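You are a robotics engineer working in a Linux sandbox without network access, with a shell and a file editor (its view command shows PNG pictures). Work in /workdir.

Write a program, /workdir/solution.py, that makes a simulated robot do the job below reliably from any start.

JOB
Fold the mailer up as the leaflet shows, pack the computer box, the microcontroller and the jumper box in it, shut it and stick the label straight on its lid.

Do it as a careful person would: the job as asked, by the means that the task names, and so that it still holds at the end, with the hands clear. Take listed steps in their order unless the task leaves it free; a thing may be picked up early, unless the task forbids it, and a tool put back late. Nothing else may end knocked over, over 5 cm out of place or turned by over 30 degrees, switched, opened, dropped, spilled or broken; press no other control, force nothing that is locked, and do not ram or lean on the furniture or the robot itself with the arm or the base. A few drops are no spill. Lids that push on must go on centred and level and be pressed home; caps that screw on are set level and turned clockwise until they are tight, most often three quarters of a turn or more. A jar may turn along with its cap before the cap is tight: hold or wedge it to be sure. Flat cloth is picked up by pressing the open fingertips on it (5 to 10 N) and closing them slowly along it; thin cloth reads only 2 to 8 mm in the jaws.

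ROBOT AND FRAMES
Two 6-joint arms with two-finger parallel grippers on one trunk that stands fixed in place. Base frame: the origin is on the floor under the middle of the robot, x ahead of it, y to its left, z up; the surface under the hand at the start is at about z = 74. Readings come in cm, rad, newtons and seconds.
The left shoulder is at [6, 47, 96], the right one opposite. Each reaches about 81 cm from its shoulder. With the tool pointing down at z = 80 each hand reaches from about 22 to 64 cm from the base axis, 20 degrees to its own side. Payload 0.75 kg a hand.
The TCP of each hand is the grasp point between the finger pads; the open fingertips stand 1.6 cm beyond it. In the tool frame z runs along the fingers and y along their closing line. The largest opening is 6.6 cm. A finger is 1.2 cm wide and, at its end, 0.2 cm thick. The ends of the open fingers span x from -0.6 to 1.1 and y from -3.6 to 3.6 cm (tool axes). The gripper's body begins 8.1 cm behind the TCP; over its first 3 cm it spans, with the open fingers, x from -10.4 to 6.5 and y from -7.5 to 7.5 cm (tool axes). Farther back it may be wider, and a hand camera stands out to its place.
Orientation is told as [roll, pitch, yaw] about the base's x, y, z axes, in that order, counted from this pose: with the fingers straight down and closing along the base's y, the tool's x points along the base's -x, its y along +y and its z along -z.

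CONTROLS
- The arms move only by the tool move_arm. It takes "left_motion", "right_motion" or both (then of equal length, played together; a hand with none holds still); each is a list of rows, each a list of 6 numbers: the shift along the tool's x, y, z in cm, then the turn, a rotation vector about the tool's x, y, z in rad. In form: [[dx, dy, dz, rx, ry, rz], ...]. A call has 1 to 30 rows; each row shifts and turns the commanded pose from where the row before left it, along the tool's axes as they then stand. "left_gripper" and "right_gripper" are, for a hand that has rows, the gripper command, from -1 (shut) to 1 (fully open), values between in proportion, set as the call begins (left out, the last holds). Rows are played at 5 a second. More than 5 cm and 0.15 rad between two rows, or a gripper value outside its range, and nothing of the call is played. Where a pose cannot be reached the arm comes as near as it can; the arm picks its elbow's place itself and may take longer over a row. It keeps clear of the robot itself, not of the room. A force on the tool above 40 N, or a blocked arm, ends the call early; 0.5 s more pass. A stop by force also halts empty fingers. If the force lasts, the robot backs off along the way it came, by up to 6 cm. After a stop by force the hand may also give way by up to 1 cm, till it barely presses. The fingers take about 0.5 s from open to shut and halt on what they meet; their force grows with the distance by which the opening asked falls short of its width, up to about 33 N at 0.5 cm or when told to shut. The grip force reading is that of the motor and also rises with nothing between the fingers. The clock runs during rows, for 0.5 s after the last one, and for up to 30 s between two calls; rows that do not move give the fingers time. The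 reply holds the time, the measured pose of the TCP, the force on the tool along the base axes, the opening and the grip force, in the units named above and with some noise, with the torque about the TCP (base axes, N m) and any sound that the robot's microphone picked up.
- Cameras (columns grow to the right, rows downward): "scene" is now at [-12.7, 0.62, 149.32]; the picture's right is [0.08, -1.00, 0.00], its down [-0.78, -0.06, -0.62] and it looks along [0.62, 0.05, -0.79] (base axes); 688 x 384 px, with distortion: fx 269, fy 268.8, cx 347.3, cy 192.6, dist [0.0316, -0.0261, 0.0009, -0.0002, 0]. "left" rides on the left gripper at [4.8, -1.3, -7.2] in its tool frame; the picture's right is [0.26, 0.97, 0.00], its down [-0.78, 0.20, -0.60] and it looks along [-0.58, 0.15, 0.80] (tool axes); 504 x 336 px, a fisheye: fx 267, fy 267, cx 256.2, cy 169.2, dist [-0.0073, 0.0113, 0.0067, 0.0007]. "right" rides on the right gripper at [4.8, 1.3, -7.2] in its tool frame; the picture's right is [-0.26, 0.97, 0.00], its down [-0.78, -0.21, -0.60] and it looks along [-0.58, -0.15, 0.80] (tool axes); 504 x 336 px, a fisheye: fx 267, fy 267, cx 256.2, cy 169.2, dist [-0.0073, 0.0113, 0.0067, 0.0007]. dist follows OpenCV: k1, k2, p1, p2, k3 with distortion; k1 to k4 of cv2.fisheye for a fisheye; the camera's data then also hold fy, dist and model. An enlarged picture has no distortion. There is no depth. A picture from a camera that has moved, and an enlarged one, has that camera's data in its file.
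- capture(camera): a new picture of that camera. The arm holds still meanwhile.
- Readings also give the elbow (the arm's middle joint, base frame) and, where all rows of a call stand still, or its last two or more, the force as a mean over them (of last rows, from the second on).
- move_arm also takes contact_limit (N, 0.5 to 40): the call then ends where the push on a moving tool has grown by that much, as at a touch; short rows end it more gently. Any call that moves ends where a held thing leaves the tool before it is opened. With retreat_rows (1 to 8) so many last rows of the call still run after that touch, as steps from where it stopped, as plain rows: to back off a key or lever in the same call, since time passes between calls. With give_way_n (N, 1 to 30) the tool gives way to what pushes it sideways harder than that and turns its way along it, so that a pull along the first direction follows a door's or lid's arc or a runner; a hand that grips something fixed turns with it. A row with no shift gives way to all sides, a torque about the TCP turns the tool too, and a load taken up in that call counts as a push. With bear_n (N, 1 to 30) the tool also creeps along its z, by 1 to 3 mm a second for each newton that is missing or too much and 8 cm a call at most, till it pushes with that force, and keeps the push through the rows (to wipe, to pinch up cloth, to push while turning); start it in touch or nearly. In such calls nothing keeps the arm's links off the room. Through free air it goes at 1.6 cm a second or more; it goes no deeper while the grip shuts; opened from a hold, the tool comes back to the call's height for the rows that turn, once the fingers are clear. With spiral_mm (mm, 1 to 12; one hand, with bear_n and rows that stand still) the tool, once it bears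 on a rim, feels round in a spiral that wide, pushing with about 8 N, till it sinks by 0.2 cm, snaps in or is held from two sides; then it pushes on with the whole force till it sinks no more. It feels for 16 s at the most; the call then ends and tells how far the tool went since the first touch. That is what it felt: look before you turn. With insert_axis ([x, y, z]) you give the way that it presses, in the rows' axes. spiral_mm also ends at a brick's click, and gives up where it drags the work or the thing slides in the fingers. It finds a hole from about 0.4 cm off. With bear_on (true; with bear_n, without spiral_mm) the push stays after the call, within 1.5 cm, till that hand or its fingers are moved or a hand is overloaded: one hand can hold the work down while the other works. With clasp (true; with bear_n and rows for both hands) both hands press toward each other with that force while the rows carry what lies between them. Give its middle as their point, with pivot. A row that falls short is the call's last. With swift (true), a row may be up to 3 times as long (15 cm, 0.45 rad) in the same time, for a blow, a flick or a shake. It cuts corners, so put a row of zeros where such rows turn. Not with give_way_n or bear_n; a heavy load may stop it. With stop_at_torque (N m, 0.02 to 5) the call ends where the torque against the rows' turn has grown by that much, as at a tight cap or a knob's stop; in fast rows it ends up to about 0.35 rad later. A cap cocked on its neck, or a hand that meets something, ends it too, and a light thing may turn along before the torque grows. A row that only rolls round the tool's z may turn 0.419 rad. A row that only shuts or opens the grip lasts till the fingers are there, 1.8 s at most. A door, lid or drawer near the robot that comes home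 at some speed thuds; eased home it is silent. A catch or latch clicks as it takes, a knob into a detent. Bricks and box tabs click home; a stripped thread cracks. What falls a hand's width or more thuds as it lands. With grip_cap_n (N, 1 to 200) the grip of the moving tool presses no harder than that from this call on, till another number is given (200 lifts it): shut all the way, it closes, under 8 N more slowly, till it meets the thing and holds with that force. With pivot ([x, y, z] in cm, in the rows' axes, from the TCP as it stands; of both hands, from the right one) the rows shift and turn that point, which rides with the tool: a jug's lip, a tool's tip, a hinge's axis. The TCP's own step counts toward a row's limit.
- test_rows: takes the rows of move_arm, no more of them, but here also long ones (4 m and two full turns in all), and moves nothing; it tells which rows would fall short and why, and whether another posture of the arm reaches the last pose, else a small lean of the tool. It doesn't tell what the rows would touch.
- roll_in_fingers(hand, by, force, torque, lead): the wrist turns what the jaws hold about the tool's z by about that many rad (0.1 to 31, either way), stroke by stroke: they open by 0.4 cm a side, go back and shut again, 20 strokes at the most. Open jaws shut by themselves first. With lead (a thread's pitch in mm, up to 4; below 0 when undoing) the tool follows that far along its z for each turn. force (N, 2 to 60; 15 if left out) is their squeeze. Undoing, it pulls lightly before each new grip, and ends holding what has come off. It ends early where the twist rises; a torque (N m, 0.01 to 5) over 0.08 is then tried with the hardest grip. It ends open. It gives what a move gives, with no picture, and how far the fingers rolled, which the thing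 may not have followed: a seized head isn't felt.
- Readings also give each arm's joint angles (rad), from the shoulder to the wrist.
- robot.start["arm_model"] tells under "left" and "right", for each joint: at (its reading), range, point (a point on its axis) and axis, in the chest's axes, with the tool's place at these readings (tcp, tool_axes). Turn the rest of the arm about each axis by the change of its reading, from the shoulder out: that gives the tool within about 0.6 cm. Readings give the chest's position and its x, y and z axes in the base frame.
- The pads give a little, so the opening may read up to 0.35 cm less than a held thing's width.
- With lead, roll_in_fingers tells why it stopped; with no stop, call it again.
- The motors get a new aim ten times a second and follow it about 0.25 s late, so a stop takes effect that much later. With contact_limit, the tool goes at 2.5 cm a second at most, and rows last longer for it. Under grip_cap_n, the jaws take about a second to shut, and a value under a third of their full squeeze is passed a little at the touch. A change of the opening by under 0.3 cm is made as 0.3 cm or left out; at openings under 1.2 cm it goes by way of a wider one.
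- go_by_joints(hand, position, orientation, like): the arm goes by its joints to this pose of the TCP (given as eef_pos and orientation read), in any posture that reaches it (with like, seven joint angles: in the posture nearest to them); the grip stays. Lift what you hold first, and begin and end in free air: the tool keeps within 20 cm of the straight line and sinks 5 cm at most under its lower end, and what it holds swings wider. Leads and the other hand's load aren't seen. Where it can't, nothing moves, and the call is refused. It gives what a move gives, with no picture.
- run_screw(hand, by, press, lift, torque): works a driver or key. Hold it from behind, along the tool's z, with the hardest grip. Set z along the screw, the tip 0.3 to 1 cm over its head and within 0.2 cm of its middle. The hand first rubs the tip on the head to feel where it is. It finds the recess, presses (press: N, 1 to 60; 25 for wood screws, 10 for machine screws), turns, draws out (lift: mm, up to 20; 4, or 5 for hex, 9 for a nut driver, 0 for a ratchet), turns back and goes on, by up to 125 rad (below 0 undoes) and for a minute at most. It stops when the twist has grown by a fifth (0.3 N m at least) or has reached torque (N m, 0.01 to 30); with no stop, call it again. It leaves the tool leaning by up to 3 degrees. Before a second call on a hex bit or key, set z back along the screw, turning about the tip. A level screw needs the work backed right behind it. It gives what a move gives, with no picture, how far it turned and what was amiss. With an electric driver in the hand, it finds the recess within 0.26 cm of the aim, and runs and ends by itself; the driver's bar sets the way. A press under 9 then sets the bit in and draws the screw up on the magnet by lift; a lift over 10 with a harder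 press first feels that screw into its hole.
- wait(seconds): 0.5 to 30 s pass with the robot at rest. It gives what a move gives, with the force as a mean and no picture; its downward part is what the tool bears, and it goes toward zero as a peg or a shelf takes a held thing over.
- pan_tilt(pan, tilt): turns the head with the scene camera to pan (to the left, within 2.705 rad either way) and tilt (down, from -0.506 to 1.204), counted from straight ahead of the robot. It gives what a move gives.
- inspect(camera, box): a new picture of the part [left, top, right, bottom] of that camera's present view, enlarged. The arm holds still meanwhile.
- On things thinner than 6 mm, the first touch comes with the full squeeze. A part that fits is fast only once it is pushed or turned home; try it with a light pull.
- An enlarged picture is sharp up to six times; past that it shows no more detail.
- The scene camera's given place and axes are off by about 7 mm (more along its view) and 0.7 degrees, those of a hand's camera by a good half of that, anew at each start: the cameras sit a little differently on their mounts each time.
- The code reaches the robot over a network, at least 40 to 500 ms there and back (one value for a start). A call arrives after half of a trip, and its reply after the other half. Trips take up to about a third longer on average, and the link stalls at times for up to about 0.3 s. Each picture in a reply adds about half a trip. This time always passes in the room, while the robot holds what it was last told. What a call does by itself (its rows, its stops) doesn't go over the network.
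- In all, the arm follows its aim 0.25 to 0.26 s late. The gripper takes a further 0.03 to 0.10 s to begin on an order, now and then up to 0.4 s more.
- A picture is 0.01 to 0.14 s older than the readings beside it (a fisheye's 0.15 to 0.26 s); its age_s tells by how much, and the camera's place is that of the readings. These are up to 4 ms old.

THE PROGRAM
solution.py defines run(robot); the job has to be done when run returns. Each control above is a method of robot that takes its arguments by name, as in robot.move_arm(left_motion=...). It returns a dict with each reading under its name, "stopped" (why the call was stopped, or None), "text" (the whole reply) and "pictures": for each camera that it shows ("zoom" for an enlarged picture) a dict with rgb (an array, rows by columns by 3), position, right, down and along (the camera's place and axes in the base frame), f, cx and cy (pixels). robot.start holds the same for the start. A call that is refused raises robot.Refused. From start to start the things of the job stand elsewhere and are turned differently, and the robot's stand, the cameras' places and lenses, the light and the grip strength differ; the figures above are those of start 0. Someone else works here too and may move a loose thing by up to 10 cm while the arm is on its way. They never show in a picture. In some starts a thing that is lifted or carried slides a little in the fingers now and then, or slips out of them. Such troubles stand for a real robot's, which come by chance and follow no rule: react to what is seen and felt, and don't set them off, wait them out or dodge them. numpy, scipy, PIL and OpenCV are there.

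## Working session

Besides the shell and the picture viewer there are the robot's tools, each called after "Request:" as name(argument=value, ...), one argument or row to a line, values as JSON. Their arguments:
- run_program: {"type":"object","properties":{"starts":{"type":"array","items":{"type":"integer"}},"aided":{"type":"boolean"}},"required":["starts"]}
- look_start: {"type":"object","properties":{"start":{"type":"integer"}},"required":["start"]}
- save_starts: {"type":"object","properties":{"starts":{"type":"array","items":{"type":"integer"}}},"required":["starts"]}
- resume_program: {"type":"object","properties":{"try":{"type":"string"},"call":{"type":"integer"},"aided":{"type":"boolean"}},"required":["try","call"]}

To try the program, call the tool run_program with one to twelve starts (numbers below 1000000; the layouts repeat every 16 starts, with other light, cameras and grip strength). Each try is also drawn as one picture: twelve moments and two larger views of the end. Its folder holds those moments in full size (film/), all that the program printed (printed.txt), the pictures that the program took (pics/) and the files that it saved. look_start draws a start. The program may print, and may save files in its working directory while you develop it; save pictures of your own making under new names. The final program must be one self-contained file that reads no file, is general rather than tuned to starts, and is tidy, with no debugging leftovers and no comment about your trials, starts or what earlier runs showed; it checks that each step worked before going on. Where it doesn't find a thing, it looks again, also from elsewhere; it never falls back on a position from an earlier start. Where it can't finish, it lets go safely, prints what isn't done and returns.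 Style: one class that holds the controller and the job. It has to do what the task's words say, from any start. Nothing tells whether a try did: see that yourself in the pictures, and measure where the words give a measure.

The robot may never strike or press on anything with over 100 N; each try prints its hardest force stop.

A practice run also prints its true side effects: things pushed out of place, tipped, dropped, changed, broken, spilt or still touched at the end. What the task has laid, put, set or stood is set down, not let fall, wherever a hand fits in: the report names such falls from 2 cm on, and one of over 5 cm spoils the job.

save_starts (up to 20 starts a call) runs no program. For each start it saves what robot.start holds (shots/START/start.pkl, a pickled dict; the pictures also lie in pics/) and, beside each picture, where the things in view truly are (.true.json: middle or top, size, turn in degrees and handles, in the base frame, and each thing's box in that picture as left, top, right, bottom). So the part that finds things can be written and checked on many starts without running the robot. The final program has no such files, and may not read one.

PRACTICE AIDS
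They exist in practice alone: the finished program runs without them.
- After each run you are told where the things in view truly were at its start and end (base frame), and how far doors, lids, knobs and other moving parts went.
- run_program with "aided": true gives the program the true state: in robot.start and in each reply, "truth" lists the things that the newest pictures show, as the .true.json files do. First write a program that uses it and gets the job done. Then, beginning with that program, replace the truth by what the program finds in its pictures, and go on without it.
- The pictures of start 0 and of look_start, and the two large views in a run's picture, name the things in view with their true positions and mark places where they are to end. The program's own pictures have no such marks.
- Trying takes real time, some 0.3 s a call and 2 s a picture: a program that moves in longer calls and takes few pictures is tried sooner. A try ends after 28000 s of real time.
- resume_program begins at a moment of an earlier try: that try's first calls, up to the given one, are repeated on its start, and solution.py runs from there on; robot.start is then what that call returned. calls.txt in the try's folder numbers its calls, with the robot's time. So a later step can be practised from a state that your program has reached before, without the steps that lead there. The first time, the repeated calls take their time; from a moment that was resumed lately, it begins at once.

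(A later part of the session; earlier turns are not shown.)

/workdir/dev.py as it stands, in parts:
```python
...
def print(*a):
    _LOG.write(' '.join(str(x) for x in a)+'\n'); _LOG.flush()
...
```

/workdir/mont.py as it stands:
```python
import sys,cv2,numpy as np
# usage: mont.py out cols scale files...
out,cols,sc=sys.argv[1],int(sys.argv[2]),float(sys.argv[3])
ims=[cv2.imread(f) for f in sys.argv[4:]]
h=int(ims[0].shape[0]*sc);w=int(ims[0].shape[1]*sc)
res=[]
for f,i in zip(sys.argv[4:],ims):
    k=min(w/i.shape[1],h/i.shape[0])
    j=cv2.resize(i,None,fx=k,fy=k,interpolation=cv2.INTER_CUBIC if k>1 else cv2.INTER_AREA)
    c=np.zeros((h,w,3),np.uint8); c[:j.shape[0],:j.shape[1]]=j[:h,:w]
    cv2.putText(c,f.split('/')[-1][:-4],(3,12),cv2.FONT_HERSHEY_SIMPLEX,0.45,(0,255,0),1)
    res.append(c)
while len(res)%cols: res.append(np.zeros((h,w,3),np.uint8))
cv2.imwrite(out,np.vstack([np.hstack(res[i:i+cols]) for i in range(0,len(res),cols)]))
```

```bash
cd /workdir && cat src/c_see.py src/d_survey.py src/f_fold.py
```

```text
    # ---- pictures ----

    @staticmethod
    def camera(picture):
        return dict(rgb=picture['rgb'], position=vec(*picture['position']), fisheye=picture.get('model') == 'fisheye',
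                    axes=np.c_[picture['right'], picture['down'], picture['along']], dist=list(picture.get('dist', [0] * 5)),
                    focus=vec(picture['f'], picture.get('fy', picture['f'])), centre=vec(picture['cx'], picture['cy']))

    def corrected(self, h, q, cam, offset, mount):
        """A hand's camera, moved from where it is read to where the joint offsets and its mount truly put it."""
        (p, R, _, _), (p2, R2, _, _) = self.forward(h, q), self.forward(h, q + offset)
        cam = shifted(cam, np.r_[R @ mount[:3], R @ mount[3:]])
        return shifted(cam, np.r_[p2 - p, rotvec(R2 @ R.T)], p)

    def hand_view(self, h):
        cam = self.camera(self.call('capture', camera=NAME[h])['pictures'][NAME[h]])
        return self.corrected(h, self.joints(h) - self.offset[h], cam, self.offset[h], self.mount[h])

    def aim_head(self, pan, tilt):
        self.call('pan_tilt', pan=pan, tilt=tilt)
        self.scene = self.camera(self.call('capture', camera='scene')['pictures']['scene'])

    def scene_view(self, points):
        """An enlarged scene picture that holds all these points."""
        pixels, size = project(self.scene, points), vec(*self.scene['rgb'].shape[1::-1])
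        half = size / 2 * np.clip((np.ptp(pixels, axis=0) / size).max(), 1 / 6, 1)
        middle = np.clip((pixels.min(0) + pixels.max(0)) / 2, half, size - half)
        box = [int(v) for v in np.r_[middle - half, middle + half]]
        return shifted(self.camera(self.call('inspect', camera='scene', box=box)['pictures']['zoom']), self.scene_error)

    @staticmethod
    def brownness(cam):
        """How much redder than blue each pixel is, and how bright."""
        if 'brown' not in cam:
            rgb = cv2.GaussianBlur(cam['rgb'].astype(np.float32), (0, 0), 0.8)
            cam['light'] = rgb.sum(2)
            cam['brown'] = (rgb[..., 0] - rgb[..., 2]) / (cam['light'] + 30)
        return cam['brown'], cam['light']

    @staticmethod
    def outline_samples(step=0.6):
        """Points along the flat blank's outline and the outward normals there."""
        points, normals = [], []
        for a, b in zip(OUTLINE, OUTLINE[1:]):
            length, along = np.linalg.norm(b - a), unit(b - a + 1e-9)
            for d in np.linspace(0.4, length - 0.4, max(0, int((length - 0.4) / step))):
                points.append((*(a + along * d), CARD))
                normals.append((-along[1], along[0], 0))
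        return np.array(points), np.array(normals)

    def match_outline(self, cam, place, reach):
        """Find where the card ends beside each point of the blank's outline: (points, pixels, pixel normals)."""
        brown, light = self.brownness(cam)
        points, normals = self.outline_samples()
        normals = normals @ about('z', place[2]).T
        points[((cam['position'] - self.to_world(points, place)) * normals).sum(1) > 0, 2] = 0
        world = self.to_world(points, place)
        pixels = project(cam, world)
        across = (project(cam, world + 0.1 * np.cross(normals, [0, 0, 1])) - pixels)[:, ::-1] * [-1, 1]
        across /= np.linalg.norm(across, axis=1)[:, None] + 1e-9
        across *= np.sign(((project(cam, world + 0.1 * normals) - pixels) * across).sum(1))[:, None]
        steps = np.arange(-reach - 3, reach + 3.1, 0.5)
        line = pixels[:, None] + across[:, None] * steps[:, None]
        b, lit = sample(brown, line), sample(light, line) > 0.3 * np.percentile(light, 75)
        drop = (b[:, :-8] + b[:, 2:-6] - b[:, 6:-2] - b[:, 8:]) / 2 * lit[:, 8:] * lit[:, :-8]
        best = drop.argmax(1)
        good = (drop.max(1) > 0.04) & (best > 0) & (best < drop.shape[1] - 1)
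        good &= (pixels > 4).all(1) & (pixels < vec(*brown.shape[::-1]) - 4).all(1)
        return points[good], (pixels + across * steps[best + 4][:, None])[good], across[good]

    def outline_misses(self, cam, place, matches):
        points, pixels, across = matches
        return ((project(cam, self.to_world(points, place)) - pixels) * across).sum(1)

    def search_blank(self, cam):
        """The flat blank's rough place, from its shape in a top view of the table."""
        x, y = np.meshgrid(np.arange(0, 85, 0.5), np.arange(-55, 55, 0.5), indexing='ij')
        brown, light = (sample(image, project(cam, np.c_[x.ravel(), y.ravel(), np.full(x.size, TABLE)])).reshape(x.shape)
                        for image in self.brownness(cam))
        lit = light > 0.5 * np.percentile(light, 70)
        grey, card = np.percentile(brown[lit & (np.abs(y) < 30) & (x < 60)], [20, 80])
        vote = (np.clip(2 * (brown - grey) / (card - grey) - 1, -1, 1) * lit).astype(np.float32)
        best = (0, None)
        for yaw in range(-45, 46, 3):
            corners = OUTLINE @ about('z', yaw)[:2, :2].T * 2 + (48, 60)
            inside = cv2.fillPoly(np.zeros((116, 120), np.float32), [corners[:, ::-1].round().astype(np.int32)], 1)
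            shape = 2 * inside - cv2.dilate(inside, np.ones((9, 9)))
            score = cv2.matchTemplate(vote, shape, cv2.TM_CCORR) / np.abs(shape).sum()
            i, j = np.unravel_index(score.argmax(), score.shape)
            if score[i, j] > best[0]:
                best = score[i, j], vec(x[i + 48, 0], y[0, j + 60], yaw)
        return best[1] if best[0] > 0.4 else None

    def fit_blank(self, cam, place):
        """The flat blank's exact place near a rough one, or None."""
        for reach in (14, 7, 3, 3):
            matches = self.match_outline(cam, place, reach)
            if len(matches[0]) < 40:
                return None
            fit = least_squares(lambda p: self.outline_misses(cam, p, matches), place, loss='cauchy', f_scale=reach / 3)
            place = fit.x
        return place if (np.abs(fit.fun) < 2).sum() > 70 else None

    def fit_camera(self, cam):
        """Outline matches in a picture from a camera whose pose is known only to some degrees."""
        self.brownness(cam)
        turns = np.radians(np.mgrid[-9:10:3, -9:10:3, -9:10:3].reshape(3, -1).T)
        points, normals = self.outline_samples(1.5)
        inner, outer = (self.to_world(points + side * normals) for side in (-0.9, 0.9))

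        def contrast(turn):
            moved = shifted(cam, np.r_[0, 0, 0, turn])
            a, b = project(moved, inner), project(moved, outer)
            lit = np.minimum(sample(cam['light'], a), sample(cam['light'], b)) > 0.3 * bright
            return (np.clip(sample(cam['brown'], a) - sample(cam['brown'], b), -0.1, 0.1) * lit).sum()

        bright, tries = np.percentile(cam['light'], 75), []
        for turn in sorted(turns, key=contrast)[-3:]:
            change = np.r_[0, 0, 0, turn]
            for reach in (20, 10, 5, 3):
                matches = self.match_outline(shifted(cam, change), self.place, reach)
                fit = least_squares(lambda c: np.r_[self.outline_misses(shifted(cam, c), self.place, matches), c[:3] / 2, c[3:] * 7],
                                    change, loss='cauchy', f_scale=max(0.7, reach / 5), x_scale=[1, 1, 1, .03, .03, .03], max_nfev=8)
                change = fit.x
            tries.append(tuple(part[np.abs(fit.fun[:-6]) < 2] for part in matches))
        return max(tries, key=lambda matches: len(matches[0]))

    def solve_calibration(self, scene, shots):
        """Fit joint offsets, camera mounts and the blank's place to all pictures. Returns the share of points that fit."""
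        spread = np.r_[[0.04] * 6, [0.3] * 3, [0.006] * 3]
        spread = np.r_[spread, spread, [0.5] * 3, [0.008] * 3, 3, 3, 5]
        start = np.r_[np.zeros(30), self.place]

        def cameras(z):
            arm = {LEFT: z[:12], RIGHT: z[12:24]}
            return [shifted(scene, z[24:30])] + [self.corrected(h, q, cam, arm[h][:6], arm[h][6:]) for h, q, cam in shots]

        def misses(z):
            parts = [self.outline_misses(cam, z[30:], found) for cam, found in zip(cameras(z), matches)]
            return np.concatenate(parts + [2 * (z - start) / spread])

        matches = [self.match_outline(scene, self.place, 4)] + [self.fit_camera(cam) for _, _, cam in shots]
        z = least_squares(misses, start, loss='soft_l1', f_scale=3, x_scale=spread, max_nfev=12).x
        matches = [self.match_outline(cam, z[30:], 5) for cam in cameras(z)]
        fit = least_squares(misses, z, loss='soft_l1', x_scale=spread, max_nfev=8)
        z = fit.x
        for h, part in ((LEFT, z[:12]), (RIGHT, z[12:24])):
            self.goal[h] = self.goal[h][0] + part[:6] - self.offset[h], self.goal[h][1]
            self.offset[h], self.mount[h] = part[:6], part[6:]
        self.scene_error, self.place = z[24:30], z[30:]
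        return min((np.abs(self.outline_misses(cam, self.place, found)) < 2.5).sum() / max(len(found[0]), 70)
                   for cam, found in zip(cameras(z), matches))

    # ---- getting to know the scene ----

    def blank_view(self, place):
        corners = [(x, y, 0) for x in (-14, 31) for y in (-25, 25)]
        return self.scene_view(self.to_world(corners, place))

    def find_blank(self):
        """The flat blank's place and an enlarged picture of it."""
        for pan, tilt in ((0, 0.9), (0.25, 0.8), (-0.25, 1.0)):
            self.aim_head(pan, tilt)
            rough = self.search_blank(shifted(self.scene, self.scene_error))
            if rough is not None:
                view = self.blank_view(rough)
                place = self.fit_blank(view, rough)
                if place is not None:
                    return place, view
        raise Setback('the flat mailer was not found')

    def calibrate(self):
        """Look at the flat blank from several postures and work out where hands and cameras truly are."""
        views = [((0, 13, 14), 0, 0, 0), ((0, 18, 12), -95, 45, -90), ((2, 18, 12), -95, 45, 0), ((4, 14, 14), -90, 15, 90),
                 ((2, 15, 13), -60, 25, 0), ((2, 15, 14), -15, 30, 0)]
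        for _ in range(3):
            for h in NAME:
                self.jump(h, vec(30, 30 * h, 100), DOWN)
            self.scene_error = np.zeros(6)
            self.place, scene = self.find_blank()
            middle, shots = vec(max(self.place[0], 32), np.clip(self.place[1], -8, 8), TABLE), []
            for point, azimuth, tilt, roll in views:
                axes = {h: lean(azimuth * h, tilt, roll * h) for h in NAME}
                targets = {h: self.posture(h, middle + vec(1, h, 1) * point - axes[h] @ TIP, axes[h]) for h in NAME}
                targets = {h: [q] for h, q in targets.items() if q is not None}
                self.swing(targets, rest=1)
                for h in targets:
                    picture = self.call('capture', camera=NAME[h])['pictures'][NAME[h]]
                    shots.append((h, self.joints(h) - self.offset[h], self.camera(picture)))
            if self.solve_calibration(scene, shots) > 0.7:
                return
        raise Setback('the hands could not be calibrated on the blank')

    # ---- folding ----

    def prise(self, h, x, edge, length, top, steps):
        """Lift a flat flap by the friction of one fingertip against its cut edge. Returns the table's height as felt."""
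        out, by, R = vec(0, h, 0), vec(0.35, 3.45 * h, 1.5), lean(-90 * h, 8, -90 * h)
        rim = vec(x, edge * h, 0)
        self.travel(h, self.way(rim + 1.2 * out + 3 * UP, R, by=by), 6.6)
        self.move({h: [self.way(rim + 0.8 * out + 0.5 * UP, R, by=by), self.way(rim + 0.8 * out, R, -3 * UP, by)]}, speed=5, rest=1)
        table = float(np.clip(self.tip(h, by)[2], -0.4, 0.5))

        def at(angle, squeeze=0, down=0, gap=0):
            spoke = cosd(angle) * out + sind(angle) * UP
            return self.way(rim - length * out + (length + gap) * spoke + table * UP, R, -squeeze * spoke - down * UP, by)

        self.move({h: [at(0, *forces) for forces in ((4, 3), (6, 2.5), (8, 2), (10, 2), (10, 2), (10, 2))]}, speed=4)
        self.move({h: [at(a, np.interp(a, [30, top], [10, 6])) for a in np.linspace(0, top, steps)]}, speed=5)
        self.move({h: [at(top), at(top, gap=2)]}, speed=10)
        return table

    def lift_ear(self, end):
        """Bend a left ear up a little, so that a finger gets under it."""
        self.pin(RIGHT, [((8 if end == BACK else -6, -3), lean(90, tilt, 90)) for tilt in (25, 35, 45)], 0.5, 17)
        self.lean_on({RIGHT: vec(0, 3, -17)})
        table = self.prise(LEFT, 8.3 if end == BACK else -7.6, 13.65, 5.15, 55, 17)
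        self.angles['ear', end, LEFT] = 25
        self.unpin(RIGHT)
        return table

    def raise_wall(self, end, table):
        """Take an end wall by its left ear and bend it so far over that it springs back to upright.

        Returns False, with nothing bent, if the fingers miss the ear."""
        if end == BACK:
            self.pin(RIGHT, [((-2.5, -5), lean(77, 41, 180))], 4.5, 16)
            keys = [(0, 48, 0), (30, 42, 10), (55, 30, 20), (75, 10, 28), (88, -8, 30), (112, -25, 30), (150, -30, 30)]
        else:
            self.pin(RIGHT, [((2.6, y), lean(0, 14, 180)) for y in (-4.5, -7, -9.5, -12)], 5, 16)
            keys = [(0, 48, -15), (30, 48, 5), (55, 34, 28), (75, 14, 42), (88, -4, 45), (100, -8, 45), (124, -24, 42), (150, -32, 40)]
        keys = np.array(keys, float).T

        def at(wall, along=0, inward=0):
            ear, slant = np.interp(wall, keys[0], keys[1]), np.interp(wall, keys[0], keys[2])
            R = about('y', -end * wall) @ about('x', ear) @ about('z', -end * slant) @ lean(-90, 90, -90)
            point = folded(('ear', end, LEFT), (10.3 * end, 9.9, CARD / 2), {('wall', end): wall, ('ear', end, LEFT): ear})
            push = along * vec(-end * sind(wall), 0, cosd(wall)) - inward * vec(end * cosd(wall), 0, sind(wall))
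            return self.way(point + table * UP, R, push, vec(0.35, 0, 1.5))

        def under(y, z, width=4.4):
            R = about('x', keys[1, 0]) @ about('z', -end * keys[2, 0]) @ lean(-90, 90, -90)
            return self.way((10.1 * end, y, table + z), R, by=vec(0.35, width / 2, 1.5))

        self.travel(LEFT, under(15.2, 3.5), 4.4, bend=-end)
        self.move({LEFT: [under(14.6, 0.75), under(12, 0.75), under(9.9, 0.8)]}, speed=5)
        self.move({LEFT: under(9.7, 1.0, 2.2)}, speed=4, grip={LEFT: 2.2})
        self.move({LEFT: at(0)}, speed=2, rest=2, grip={LEFT: 0}, grip_cap_n=25)
        if self.width(LEFT) < 0.08:
            self.move({LEFT: [under(11, 1.5), under(15.2, 3.5)]}, grip={LEFT: 4.4}, grip_cap_n=200)
            self.unpin(RIGHT)
            return False
        self.move({LEFT: [at(*step) for step in ((10, 1), (20, 2), (30, 2.3), (42, 2.6), (55, 3), (65, 3.3, 1), (75, 3.6, 2),
                                                 (82, 3.9, 3), (88, 4.1, 4), (100, 4.7, 7), (110, 5.3, 10))]}, speed=4, rest=1)
        self.unpin(RIGHT, vec(0, 0, 1.5), vec(0, -13, 5))
        self.move({LEFT: [at(124, 6.5, 8.5), at(135, 8.5, 8), at(148, 11, 7)]}, speed=4, rest=1)
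        self.call('wait', seconds=15)
        self.move({LEFT: [at(*step) for step in ((135, 4.5, 6), (124, 3, 6), (112, 2.2, 6), (100, 1.2, 5), (88, 0.3, 2), (86,))]}, speed=8)
        self.move({LEFT: at(86)}, grip={LEFT: 3}, rest=1, grip_cap_n=200)
        self.back_off(LEFT, 7)
        self.angles.update({('wall', end): 86, ('ear', end, LEFT): 0})
        return True

    def back_off(self, h, distance):
        p, R, _, _ = self.forward(h, self.goal[h][0])
        self.move({h: (p - distance * R[:, 2], R, np.zeros(3), TIP)}, speed=12)

    def hold_floor(self, h):
        self.pin(h, [((-2, 4.4 * h), lean(-90 * h, tilt, 180)) for tilt in (0, 10, 18)], 0, 14)

    def fold_ear(self, h, end):
        """Push an ear in, so far that it springs back to square."""
        panel, by = ('ear', end, h), vec(-0.15 if end == BACK else 0.9, 0, 1.6)
        first = self.angles.get(panel, 0)

        def at(angle, swing, force=1, reach=3.7, gap=0.2):
            early = np.interp(angle, [0, 80], [1, 0])
            steep = early if end == FRONT else 0

            def point(gap, angle):
                return folded(panel, (end * (7.57 + 2 * steep), (8.5 + reach) * h, -gap), {**self.angles, panel: angle})

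            lead = angle + np.interp(angle, [90, 140], [0, 25])
            push = force * np.interp(angle, [0, 60, 125, 146], [0, 1.2, 2, 4.5]) * (point(0, lead) - point(1, lead))
            return self.way(point(gap + 0.8 * steep, angle), lean((swing * early - 90) * h, 50 - 42 * steep, -90 * h), push, by)

        def ways(swing):
            entry = at(first, swing, 0, 3.7, 3.1 + swing / 30 if end == BACK else 2.0)
            away = 4 * UP if end == FRONT else -4.5 * entry[1][:, 2] * [1, 1, 0]
            return [(entry[0] + away, *entry[1:]), entry] + [at(a, swing) for a in np.linspace(first, 146, 11)]

        options = [ways(swing) for swing in ((0, 12, 24, 36) if end == BACK else (0,))]
        best = options[self.choose(h, [option[:6] for option in options])]
        self.travel(h, best[0], 0)
        self.move({h: best[1]})
        self.move({h: best[2:]}, speed=6, rest=1)
        self.call('wait', seconds=10)
        self.move({h: [at(a, 0, 0) for a in (120, 95, 80)] + [at(80, 0, 0, 4.5, 3)]}, speed=10)
        self.angles[panel] = 90

    def raise_side(self, h):
        """Get a finger under a side panel and stand its outer wall up."""
        table = self.prise(h, 0, 21.95, 6.5, 80, 22)
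        self.angles.update({('top', h): 5, ('inner', h): 30})
        by, R = vec(0.35, 3.4 * h, 1.5), lean(-90 * h, 50, -90 * h)

        def at(outer, tilt, force=2.2, gap=0.1, along=1.4):
            angles = {('outer', h): outer, ('top', h): 7, ('inner', h): 30}
            return self.way(folded(('inner', h), (0, (15.83 + along) * h, -gap), angles), lean(-90 * h, tilt, -90 * h),
                            force * vec(0, -h * sind(outer + 15), cosd(outer + 15)), by)

        self.travel(h, self.way((0, 24 * h, 4), R, by=by), 6.6)
        self.move({h: [self.way((0, y * h, table + z), R, by=by) for y, z in ((22.8, 0.9), (17.4, 0.65))]}, speed=6)
        self.move({h: [at(*step) for step in ((5, 50), (15, 48), (30, 42), (45, 34), (60, 26), (75, 18), (88, 12))]}, speed=5, rest=1)
        self.move({h: [at(70, 18, 0), at(50, 22, 0, 0.3), at(35, 22, 0, 0.6), at(35, 22, 0, 1.5, 8)]}, speed=9)
        self.angles['outer', h] = 40

    def wall_point(self, end, angle, height, y, gap):
        return folded(('wall', end), (end * (5.67 + height), y, CARD / 2 - gap), {('wall', end): angle})

    def right_walls(self, h):
        """Push both end walls upright again, which the ears have levered outward."""
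        def front(angle, height=5.0, force=0):
            return self.way(self.wall_point(FRONT, angle, height, 5 * h, 0.9), lean(-90 * h, 10, -90 * h), (force, 0, 0))

        def back(angle, y=10.5, gap=0.75):
            return self.way(self.wall_point(BACK, angle, 11.3, y * h, gap), lean(-90 * h, 55, -90 * h))

        self.travel(h, front(50, 9.5), 0)
        self.move({h: front(50, 6)})
        self.move({h: [front(70), front(94, force=2)]}, speed=5, rest=2)
        self.move({h: [front(60, 6), front(60, 10)]})
        self.travel(h, back(62, 16, 1.5))
        self.move({h: back(62, 10.5, 1.5)})
        self.move({h: [back(75), back(88), back(99)]}, speed=6, rest=2)
        self.move({h: [back(85), back(72), back(72, 17)]})

    def roll_side(self, h):
        """Roll a raised side over the ears, pinch it flat and press its tabs into the slots. Returns whether both clicked."""
        x, clicks = -1, self.clicks

        def at(outer, top, inner, along=1.2, force=0, tilt=55, twist=0, width=5.4, gap=0.1, inward=0):
            angles = {('outer', h): outer, ('top', h): top, ('inner', h): inner}
            point, deeper = (folded(('inner', h), (x, (15.83 + along) * h, z), angles) for z in (-gap, 1 - gap))
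            normal = (deeper - point) * [1, (deeper - point)[1] * h < 0, 1]
            return self.way(point, lean(-90 * h, tilt, -90 * h) @ about('y', twist), force * normal - vec(0, h * inward, 0),
                            vec(0.35, -h * width / 2, 1.5))

        def astride(z, force=0, y=8.5, tilt=0):
            return self.way((x, y * h, z), lean(-90 * h, tilt, -90 * h) @ about('y', -25), -force * UP, vec(0.35, 0, 1.5))

        self.travel(h, at(40, 4, 30, 8, tilt=40, gap=4), 5.4)
        self.move({h: at(40, 4, 28, gap=1.5)})
        self.move({h: [at(48, 4, 30, force=1), at(62, 5, 32, force=1.5), at(76, 6, 33, force=2), at(90, 8, 35, force=3)]}, speed=5, rest=1)
        self.move({h: [at(90, 15, 42, force=7), at(90, 28, 48, force=11), at(90, 45, 52, force=13, inward=1),
                       at(90, 62, 54, force=13, tilt=45, inward=1)]}, speed=1.5, rest=2)
        self.move({h: at(90, 55, 45, tilt=45, gap=0.4, inward=1.5)}, speed=4)
        widths = [4.8, 5.0, 5.0, 4.3, 3.0, 1.8]
        ways = [at(90, 55, 48, 3, 0, 35, -12, 4.8, 0.3, 2), at(90, 62, 55, 3.7, 3, 29, -15, 5.0, 0, 2),
                at(90, 72, 60, 4.6, 3, 21, -21, 5.0, 0, 2), at(90, 80, 66, 5.3, 3, 11, -25, 4.3, 0, 2),
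                astride(1.8, y=7.6, tilt=4), astride(1.9, -1, 8.2)]
        for q, way, width in zip(self.past_straight_wrist(h, ways), ways, widths):
            self.glide(h, q, way[2], grip={h: width}, grip_cap_n=12)
        for _ in range(3):
            self.move({h: astride(2.0, -2)}, rest=4, grip={h: 0}, grip_cap_n=12)
            self.move({h: astride(2.0)}, rest=2, grip={h: 0}, grip_cap_n=200)
            if self.width(h) < 1.15:
                self.move({h: [astride(1.9, 12), astride(1.7, 21)]}, speed=1, rest=3)
            self.move({h: astride(2.0)})
            if self.clicks - clicks >= 2:
                break
            self.move({h: astride(2.0)}, grip={h: self.width(h) + 0.7})
        self.move({h: astride(2.0)}, grip={h: 2.5}, rest=2)
        self.move({h: astride(8.5)})
        locked = self.clicks - clicks >= 2
        self.angles.update({('outer', h): 90, ('top', h): 90, ('inner', h): 90} if locked else
                           {('outer', h): 52, ('top', h): 50, ('inner', h): 58})
        return locked

    def seat_side(self, h):
        """Press the top of a locked side wall level."""
        def at(z, force=0):
            return self.way((-1, 8.1 * h, z), lean(-90 * h, 0, -90 * h) @ about('y', -25), -force * UP, vec(0.35, 0, 1.6))

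        self.move({h: at(8.5)}, grip={h: 0}, rest=2)
        self.move({h: [at(7.3), at(6.9, 3), at(6.8, 14)]}, speed=3, rest=2)
        self.move({h: [at(6.9), at(9)]})
```

```bash
cd /workdir && cat src/g_pack.py src/h_shut.py build.py fake.py t11.py load.py lr.sh; ls runs | tail -5; ls runs/069_start3 runs/069_start3/pics | head -60
```

```text
    # ---- moving the goods ----

    def plan_carry(self, name, source, target, side):
        """The hand, the half turn and the tilt with which a thing can be taken at source and set down at target."""
        best = -np.inf, None
        for h in (LEFT, RIGHT) if source[1] > self.place[1] else (RIGHT, LEFT):
            for tilt, flip in itertools.product((16, 22, 27), (0, 180)):
                take, put = ([self.holding(pose, up, tilt, turn) for up in (0, 7)]
                             for pose, turn in ((source + (0, 0, 0, flip), 0), (target, side)))
                score = min(self.clearance(h, take, 6.6, True), self.clearance(h, put, SIZES[name][1] + 0.6, True) + 1.5)
                best = max(best, (score, (h, flip, tilt)), key=lambda option: option[0])
                if score > 1.2:
                    return best[1]
        if best[1] is None:
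            raise Setback(f'the {name} is out of reach')
        return best[1]

    def holding(self, pose, up, tilt, side=0, force=0):
        """A waypoint that has a thing between the fingers whose underside is `up` above a pose (x, y, z, yaw)."""
        R = about('z', pose[3]) @ about('x', side) @ lean(0, tilt, 180)
        return self.spot(pose[:3] + (GRIP_HEIGHT + up) * UP, R, -force * UP)

    def carry(self, name, target, side=0):
        """Take a thing by its long sides and set it down at a pose, tipped sideways if the hand needs the room."""
        size, source = vec(*SIZES[name]), self.things.pop(name)
        h, flip, tilt = self.plan_carry(name, source, target, side)
        source, edge = source + (0, 0, 0, flip), abs(sind(side)) * size[1] / 2

        def take(up):
            return self.holding(source, up, tilt)

        def put(up, force=0):
            return self.holding(target, up + edge, tilt, side, force)

        self.travel(h, take(5), min(6.6, size[1] + 2))
        self.move({h: [take(2), take(0)]}, speed=6, rest=1)
        self.move({h: take(0)}, rest=4, grip={h: 0}, grip_cap_n=22)
        self.move({h: take(4)}, speed=6, carrying=True)
        corners = np.mgrid[-1:1:5j, -1:1:3j, 0:2:2j].reshape(3, -1).T * size / 2 - GRIP_HEIGHT * UP
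        self.travel(h, put(8), load=corners @ lean(0, tilt, 180) + TIP)
        self.move({h: [put(1), put(0.3)]}, speed=5, carrying=True)
        self.move({h: put(0, 1)}, speed=2, rest=1, carrying=True)
        self.move({h: put(0)}, rest=2, grip={h: size[1] + 0.6}, grip_cap_n=200)
        self.move({h: [put(2), put(8)]}, speed=8)
        self.things[name] = target
        return h

    def pack(self, name):
        x, y, z, side = SLOTS[name]
        return self.carry(name, vec(*self.to_world((x, y, z)), self.place[2]), side)

    # ---- shutting ----

    def hold_goods(self, h):
        """Hold the packed mailer down through the box that lies on top."""
        x, y, z, _ = SLOTS['jumper box']
        self.pin(h, [((x - 1.6, y + 0.6 * h), lean(0, tilt, 180)) for tilt in (10, 5)], 0, 16, z + SIZES['jumper box'][2])

    def hold_wall(self, h):
        """Hold the mailer down by the top of a side wall, from outside the lid's way."""
        self.pin(h, [((-0.5, 7.9 * h), lean(-90 * h, tilt, -90 * h)) for tilt in (56, 48)], 0, 14, RIM)

    def crease_tuck(self):
        """Take the tuck from the side and bend it over, no farther than it has to go later: its spring holds the lid."""
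        def at(angle, inset=0):
            point = folded('tuck', (27.2, 5.4 + inset, CARD / 2), {**self.angles, 'tuck': angle})
            return self.way(point, about('y', -angle) @ lean(-90, 62, 180), by=vec(0.35, 0, 1.5))

        self.travel(LEFT, at(0, 5), 4)
        self.move({LEFT: at(0)}, speed=7)
        self.move({LEFT: at(0)}, rest=4, grip={LEFT: 0}, grip_cap_n=25)
        self.move({LEFT: [at(angle) for angle in np.linspace(0, 100, 9)]}, rest=2)
        self.move({LEFT: [at(angle) for angle in (85, 68, 50)]})
        self.move({LEFT: at(50)}, rest=1, grip={LEFT: 2.5}, grip_cap_n=200)
        self.move({LEFT: at(50, 6)}, speed=10)
        self.angles['tuck'] = 48

    def fold_wing(self, h):
        """Push a wing in, so far that it springs back to square."""
        panel = 'wing', h

        def at(angle, force=1, gap=0.2, reach=4.0):
            def point(gap, angle):
                return folded(panel, (16.6, (7.64 + reach) * h, -gap), {**self.angles, panel: angle})

            lead = angle + np.interp(angle, [90, 140], [0, 22])
            push = force * np.interp(angle, [0, 20, 60, 125, 158], [0, 2, 2.5, 3, 6]) * (point(0, lead) - point(1, lead))
            return self.way(point(gap, angle), lean(-90 * h, np.interp(angle, [0, 100], [45, 68]), -90 * h), push, vec(-0.15, 0, 1.6))

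        self.travel(h, at(0, 0, 3, 9), 0)
        self.move({h: at(0, 0, 3)})
        self.move({h: [at(angle) for angle in np.linspace(0, 158, 12)]}, speed=6, rest=1)
        self.call('wait', seconds=10)
        self.move({h: [at(angle, 0) for angle in (125, 100, 80)] + [at(80, 0, 4)]}, speed=10)
        self.angles[panel] = 90

    def shut_lid(self):
        """With one finger on the tuck and one on the lid, lead the tuck in behind the front wall, then press the lid down."""
        def face(panel, x, lid, tuck):
            angles = {**self.angles, 'lid': lid, 'tuck': tuck}
            point, deeper = (folded(panel, (x, 0, z), angles) for z in (0, 1))
            return point, deeper - point

        def axes(lid, tilt):
            return about('x', np.interp(lid, [0, 62], [-42, -12])) @ lean(0, tilt, 90)

        def on_tuck(lid, tuck, tilt, width, along=4.0, gap=0):
            point, inward = face('tuck', 23 + along, lid, tuck)
            push = (tuck - 50) / 19 * inward + np.interp(lid, [12, 30], [0, 1.8]) * face('lid', 20, lid, tuck)[1]
            return self.way(point - gap * inward, axes(lid, tilt), push, vec(0.7, -width / 2 - 0.05, 1.6))

        def on_lid(lid, tilt, along, force=2, gap=0):
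            point, inward = face('lid', 11.97 + along, lid, 90)
            return self.way(point - gap * inward, axes(lid, tilt), force * inward, vec(0.7, 2.45, 1.6))

        self.travel(LEFT, on_tuck(0, 50, -7, 6, gap=3), 6)
        self.move({LEFT: on_tuck(0, 50, -7, 6, gap=1)})
        self.move({LEFT: [on_tuck(*step, 6) for step in ((0, 55, -8), (5, 75, -12), (12, 95, -10))]}, speed=4)
        self.move({LEFT: on_tuck(14, 97, -8, 4.7)}, grip={LEFT: 4.7}, speed=2, rest=1)
        self.move({LEFT: [on_tuck(*step, 4.7) for step in ((20, 100, -3), (30, 104, 5), (48, 110, 17))]}, speed=4)
        self.move({LEFT: [on_tuck(*step, 4.7) for step in ((55, 112, 22), (62, 113, 26))]}, speed=3)
        self.move({LEFT: on_tuck(71, 110, 26, 4.7, 3.8)}, speed=3)
        self.move({LEFT: [on_lid(74, 18, 8.2), on_lid(77, 10, 9.3)]}, speed=3)
        self.move({LEFT: [on_lid(84, 8, 9.3), on_lid(90, 8, 9.3, 3), on_lid(92, 8, 9.3, 5)]}, speed=3, rest=1)
        self.call('wait', seconds=20)
        self.move({LEFT: [on_lid(90, 8, 9.3, 0), on_lid(90, 8, 9.3, 0, 5)]}, speed=6)
        self.angles.update({'lid': 90, 'tuck': 90})
import sys,glob,base64,zlib
src=''.join(open(f).read() for f in sorted(glob.glob('src/[a-y]_*.py')))
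if sys.argv[1:2]==['final']:
    open('solution.py','w').write(src+open('src/z_run.py').read()); sys.exit()
sts=[]
for t,n in zip(sys.argv[1::2],sys.argv[2::2]):
    b=base64.b64encode(zlib.compress(open(f'runs/{t}/state_{n}.pkl','rb').read())).decode()
    sts.append(f'pickle.loads(__import__("zlib").decompress(__import__("base64").b64decode("{b}")))')
s=src+open('dev.py').read()+'\nSTATES=['+','.join(sts)+''']
def start(robot):
    if not STATES: return Dev(robot)
    key=lambda s: abs(s['reading']['time_s']-robot.start['time_s'])+np.abs(np.array(s['reading']['left_eef_pos'])-robot.start['left_eef_pos']).sum()
    return Dev(robot,min(STATES,key=key))
'''+open('exp.py').read()
compile(s,'solution.py','exec'); open('solution.py','w').write(s)
# offline dry run: ideal arms, reports tight spots
from load import *
class Fake(MailerJob):
    lim=0.8; card=False; quiet=False
    def __init__(s,run='062_start3',n=294):
        s.__dict__.update(pickle.load(open(f'/workdir/runs/{run}/state_{n}.pkl','rb'))); s.w={1:0,-1:0}; s.n=0; s.rows=0; s.notes=[]; s.held=0.3
        s.reading['stopped']=None
    def joints(s,h): return s.goal[h][0]
    def width(s,h): return s.w[h]
    def force(s,h): return -s.goal[h][1]
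    def anchor(s,h): pass
    def call(s,control,**k): s.n+=1; return {}
    def where(s):
        f=sys._getframe(); out=[]
        while f:
            if f.f_code.co_name not in('where','call','move','run_paths','swing','run','<module>','lean_on','glide') and f.f_locals.get('self') is s: out.append(f'{f.f_code.co_name}:{f.f_lineno}')
            f=f.f_back
        return '<'.join(out[:2])
    def run_paths(s,paths,grip=None,carrying=False,**o):
        w=s.where()
        for h,g in (grip or {}).items(): s.w[h]=g or (s.held if 'grip_cap_n' in o else 0)
        if w.startswith('roll_side') and o.get('grip_cap_n')==200: s.clicks+=2
        for h,path in paths.items():
            s.n+=1+len(path)//31; s.rows+=len(path); card=s.card or w.startswith('travel')
            sol=s.solids(h); N=['deck','table','leaf']+list(s.things)+list(map(str,PANELS))+['hand']*12; P=s.hand_points(s.w[h]); G=[]
            Q=np.array([s.goal[h][0]]+[q for q,_ in path]); jump=np.abs(np.diff(Q,axis=0)).max()
            for q,push in path[::2]+path[-1:]:
                g=s.gaps(h,q,P,sol); p,R,_,_=s.forward(h,q); p2,R2=s.order(h,q,push); qq=s.inverse(h,p2,R2,q)
                if qq is None: s.notes.append(f'{w} h{h} command out of reach')
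                else: g[0]=s.gaps(h,qq,P,[c[:1] for c in sol])[0]-1.2
                g[1]+=1.6
                if not w.startswith('travel'): g[3+len(s.things):3+len(s.things)+len(PANELS)]=s.gaps(h,q,P[P[:,2]<-5],sol)[3+len(s.things):3+len(s.things)+len(PANELS)] if s.card else 9
                G.append(g)
            g=np.min(G,0); bad=[(N[i],round(float(g[i]),1)) for i in np.argsort(g)[:3] if g[i]<s.lim and not(N[i] in ITEMS and g[i]>-1.0 and ('carry' in w or 'pin' in w))]
            if bad or jump>0.35: s.notes.append(f'{w} h{h} {bad}'+(f' jump {jump:.2f}' if jump>0.35 else ''))
            s.goal[h]=path[-1]
        return True
    def jump(s,h,p,R,bend=1): s.goal[h]=s.posture(h,p,R,bend),np.zeros(3)
    def report(s,tag=''):
        print(f'-- {tag} calls {s.n} rows {s.rows}',*dict.fromkeys(s.notes),sep='\n   '); s.notes=[]
from fake import *
c=Fake('067_start3',434); c.things={k:v for k,v in c.things.items() if k not in ITEMS}
try:
    c.push_back(6); c.park(1); c.peel_label()
    c.travel(-1,c.way((-1,-2,11),lean(0,66,90),by=vec(.35,0,1.5))); print(c.goal[-1])
    c.move({-1:c.way((-1,-2,7),lean(0,66,90),by=vec(.35,0,1.5))})
    c.travel(1,c.way((1,11,11),lean(-90,62,180)),6.6)
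except Setback as e: print(e)
c.report()
import glob,re,ast,pickle,time,sys,types,json
exec(''.join(open(f).read() for f in sorted(glob.glob('/workdir/src/[a-y]_*.py'))))
np.set_printoptions(precision=2,suppress=True,linewidth=200)
def loadpic(f):
    c=json.load(open(f.replace('.png','.json'))); c['rgb']=cv2.imread(f)[:,:,::-1].copy(); return c
def job(run,n):
    J=MailerJob.__new__(MailerJob); J.__dict__.update(pickle.load(open(f'/workdir/runs/{run}/state_{n}.pkl','rb'))); return J
#!/bin/bash
# show log of the newest run, montage of its own pictures
d=$(ls -d /workdir/runs/* | sort -V | tail -1); echo $d; cat $d/log.txt | cut -c1-330; tail -5 $d/printed.txt | cut -c1-300
fs=$(ls $d/pics/*.png | grep -v '/000_' | grep -E "${1:-zoom}" | tail -${3:-12})
[ -n "$fs" ] && python3 /workdir/mont.py /workdir/tmp/b.png ${2:-3} ${4:-0.7} $fs
066_start3
067_start3
068_start3
069_start3
070_start3
runs/069_start3:
calls.txt
film
film.png
log.txt
pics
printed.txt
solution.py
state_442.pkl

runs/069_start3/pics:
505_zoom.json
505_zoom.png
513_zoom.json
513_zoom.png
517_zoom.json
517_zoom.png
519_zoom.json
519_zoom.png
521_zoom.json
521_zoom.png
523_zoom.json
523_zoom.png
524_right.json
524_right.png
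```

```bash
cd /workdir && cat runs/069_start3/log.txt | cut -c1-260; cat runs/070_start3/log.txt | cut -c1-200; python3 - <<'E'
import json,glob
for f in sorted(glob.glob('shots/3/pics/*scene*.true.json'))[:1]:
    t=json.load(open(f))
    for a in (t['things'] if isinstance(t,dict) else t):
        if 'label' in a['name']: print(a)
E
ls shots/3 shots/3/pics
```

```text
       M [40.3, 0.6] -10.0  {}
== mark 442 back t=770.0
[445] peel_label:1058 | r tip[ 10.8 -22.7   7.6] d[ 0.  -0.2  0.1] F[-2. -1.  2.] w2.6
     [47.9, -23.3, 81.6] -80.0 0 [81.5, 81.6] [8.8, 4.4, 0.0] [53.9, -22.2, 77.7]
[447] peel_label:1059 | r tip[ 10.8 -22.7   7.6] d[ 0.1 -0.1  0.1] F[-6. -2.  2.] w0.32
     [47.9, -23.3, 81.6] -80.0 0 [81.5, 81.6] [8.8, 4.4, 0.0] [53.9, -22.2, 77.7]
[449] peel_label:1060 | r tip[  8.6 -24.    7.9] d[ 0.2 -0.6 -0.8] F[ 10.   4. -16.] w0.32
     [45.6, -24.2, 81.9] -80.0 1 [81.8, 81.9] [8.8, 4.4, 0.0] [51.5, -23.1, 77.9]
[451] peel_label:1061 | r tip[  6.3 -24.9  10.5] d[ 0.2 -0.6 -1. ] F[  9.   3. -18.] w0.08
     [43.1, -24.7, 84.2] -80.0 14 [83.6, 84.7] [8.8, 4.4, 0.0] [48.1, -23.8, 79.0]
Traceback (most recent call last):
  File "solution.py", line 1129, in run
    try: f(start(robot))
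         ~^^^^^^^^^^^^^^
  File "solution.py", line 1147, in run
    c.travel(-1,c.way((-1,-2,11),R,by=vec(.35,0,1.5))); c.show(); peek()
    ~~~~~~~~^^^^^^^^^^^^^^^^^^^^^^^^^^^^^^^^^^^^^^^^^^
  File "solution.py", line 488, in travel
    raise Setback(f'the {NAME[h]} hand did not get to {way[0].round(1)}')
<run_path>.Setback: the right hand did not get to [37.6 -1.3 85.6]

Traceback (most recent call last):
  File "solution.py", line 1129, in run
    try: f(start(robot))
         ~^^^^^^^^^^^^^^
  File "solution.py", line 1142, in run
    c.pin(1,[((F[0],F[1]),lean(-70,t,-90)) for t in (45,55)],0,20,7.5); c.show('pin',(1,)); c.mark('pinned')
    ~~~~~^^^^^^^^^^^^^^^^^^^^^^^^^^^^^^^^^^^^^^^^^^^^^^^^^^^^^^^^^^^^^
  File "solution.py", line 499, in pin
    index = self.choose(h, [[self.way((*point, height + up), R) for up in (0, 5)] for point, R in options], width)
  File "solution.py", line 446, in choose
    raise Setback(f'the {NAME[h]} hand cannot reach {options[0][0][0].round(1)}')
<run_path>.Setback: the left hand cannot reach [ 53.6 -19.6  82.6]

{'name': 'label', 'centre': [47.9, -23.3, 81.6], 'size': [8.8, 4.4, 0.0], 'yaw': -80.0, 'tilt': 0, 'foot_top_z': [81.5, 81.6], 'box': [355, 141, 383, 156]}
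shots/3:
pics
start.pkl

shots/3/pics:
000_left.json
000_left.png
000_left.true.json
000_right.json
000_right.png
000_right.true.json
000_scene.json
000_scene.png
000_scene.true.json
```

View /workdir/runs/069_start3/pics/519_zoom.png

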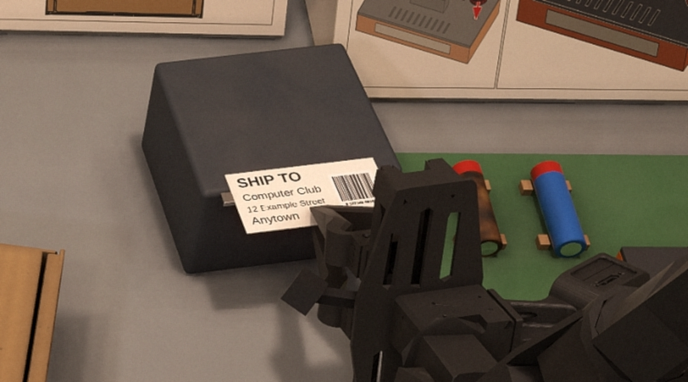

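```bash
cd /workdir && ls runs/068_start3/pics; cat runs/068_start3/log.txt | cut -c1-220; python3 mont.py tmp/b.png 3 0.75 runs/069_start3/pics/513_zoom.png runs/069_start3/pics/517_zoom.png runs/069_start3/pics/521_zoom.png runs/069_start3/pics/523_zoom.png runs/069_start3/pics/524_right.png $(ls runs/068_start3/pics/*.png | tail -4)
```

```text
504_zoom.json
504_zoom.png
505_zoom.json
505_zoom.png
506_zoom.json
506_zoom.png
508_right.json
508_right.png
513_right.json
513_right.png
522_right.json
522_right.png
   NOTE 439 travel:480 ['stopped in row 7 (right hand): the force on the tool passed its limit at 40 N (the readings are from after the stop); the commanded pose is now the measured one']
   NOTE 441 travel:483 ['stopped in row 2 (right hand): the force on the tool passed its limit at 51 N (the readings are from after the stop); the commanded pose is now the measured one']
   NOTE 442 travel:490 ['stopped in row 2 (right hand): the force on the tool passed its limit at 46 N (the readings are from after the stop); the commanded pose is now the measured one']
   NOTE 444 travel:480 ['stopped in row 23 (right hand): the force on the tool passed its limit at 46 N (the readings are from after the stop); the commanded pose is now the measured one']
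   NOTE 446 travel:483 ['stopped in row 7 (right hand): the force on the tool passed its limit at 49 N (the readings are from after the stop); the commanded pose is now the measured one']
the right hand did not get to [ 49.1 -34.6  83.3]
   NOTE 447 travel:480 ['stopped in row 5 (right hand): the force on the tool passed its limit at 45 N (the readings are from after the stop); the commanded pose is now the measured one']
   NOTE 449 travel:483 ['stopped in row 4 (right hand): the force on the tool passed its limit at 43 N (the readings are from after the stop); the commanded pose is now the measured one']
the right hand did not get to [ 49.2 -34.8  80.8]
```

View /workdir/tmp/b.png

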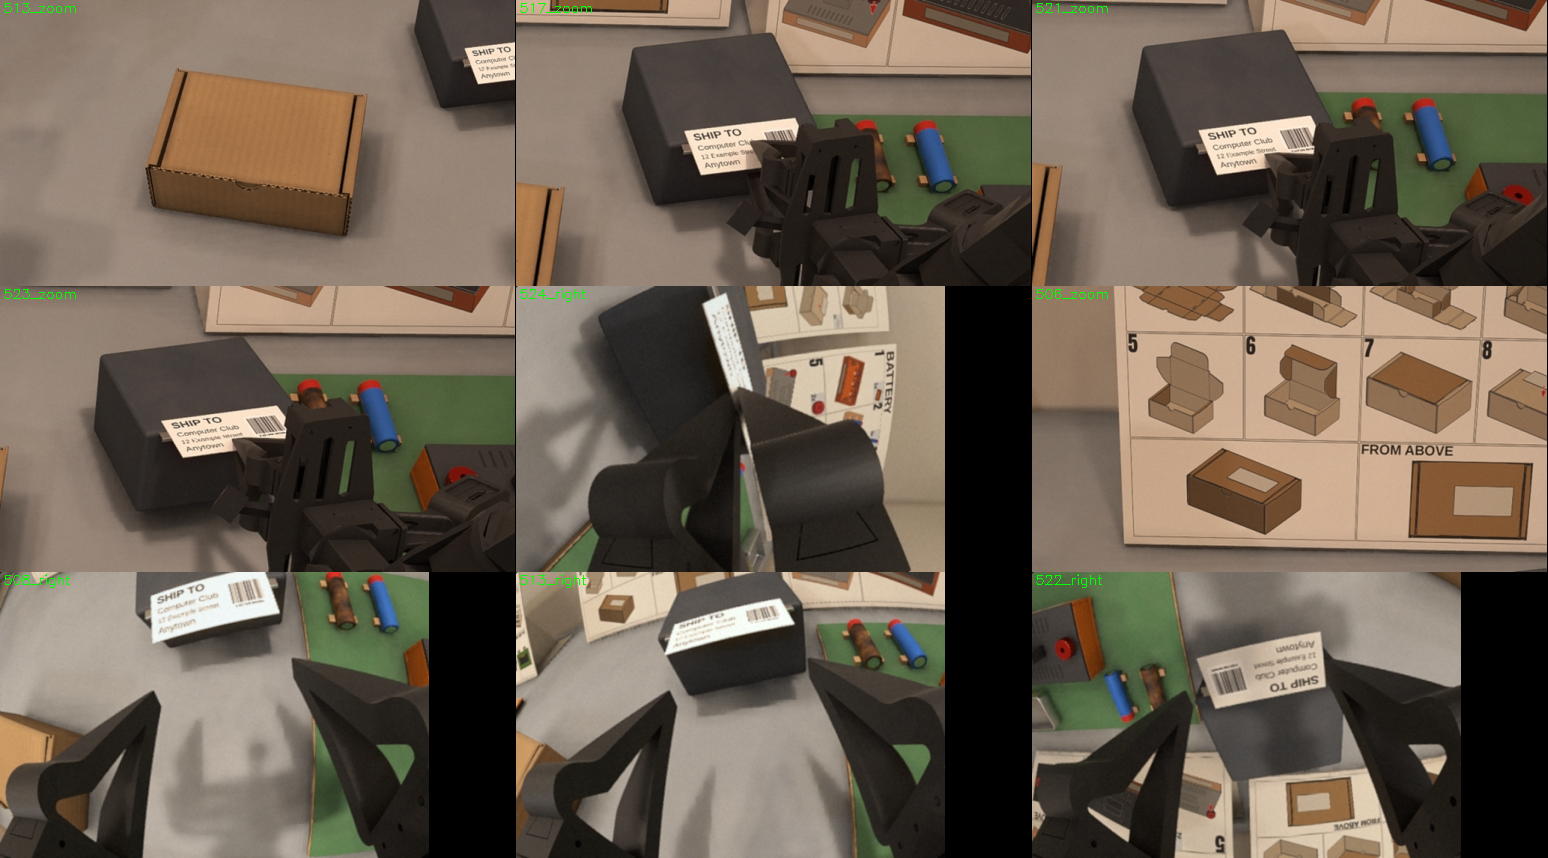

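```bash
cd /workdir && python3 - <<'E'
import cv2,numpy as np
a=cv2.imread('runs/069_start3/pics/524_right.png')[0:170,170:340]; b=cv2.imread('runs/068_start3/pics/513_right.png')[0:130,150:340]; c=cv2.imread('runs/069_start3/pics/519_zoom.png')[130:270,190:400]
f=lambda x: cv2.resize((255*(x/255.)**0.6).astype(np.uint8),(int(x.shape[1]*560/x.shape[0]),560),interpolation=cv2.INTER_CUBIC)
cv2.imwrite('tmp/b.png',np.hstack([f(a),f(b),f(c)]))
E
```

```text
(no output)
```

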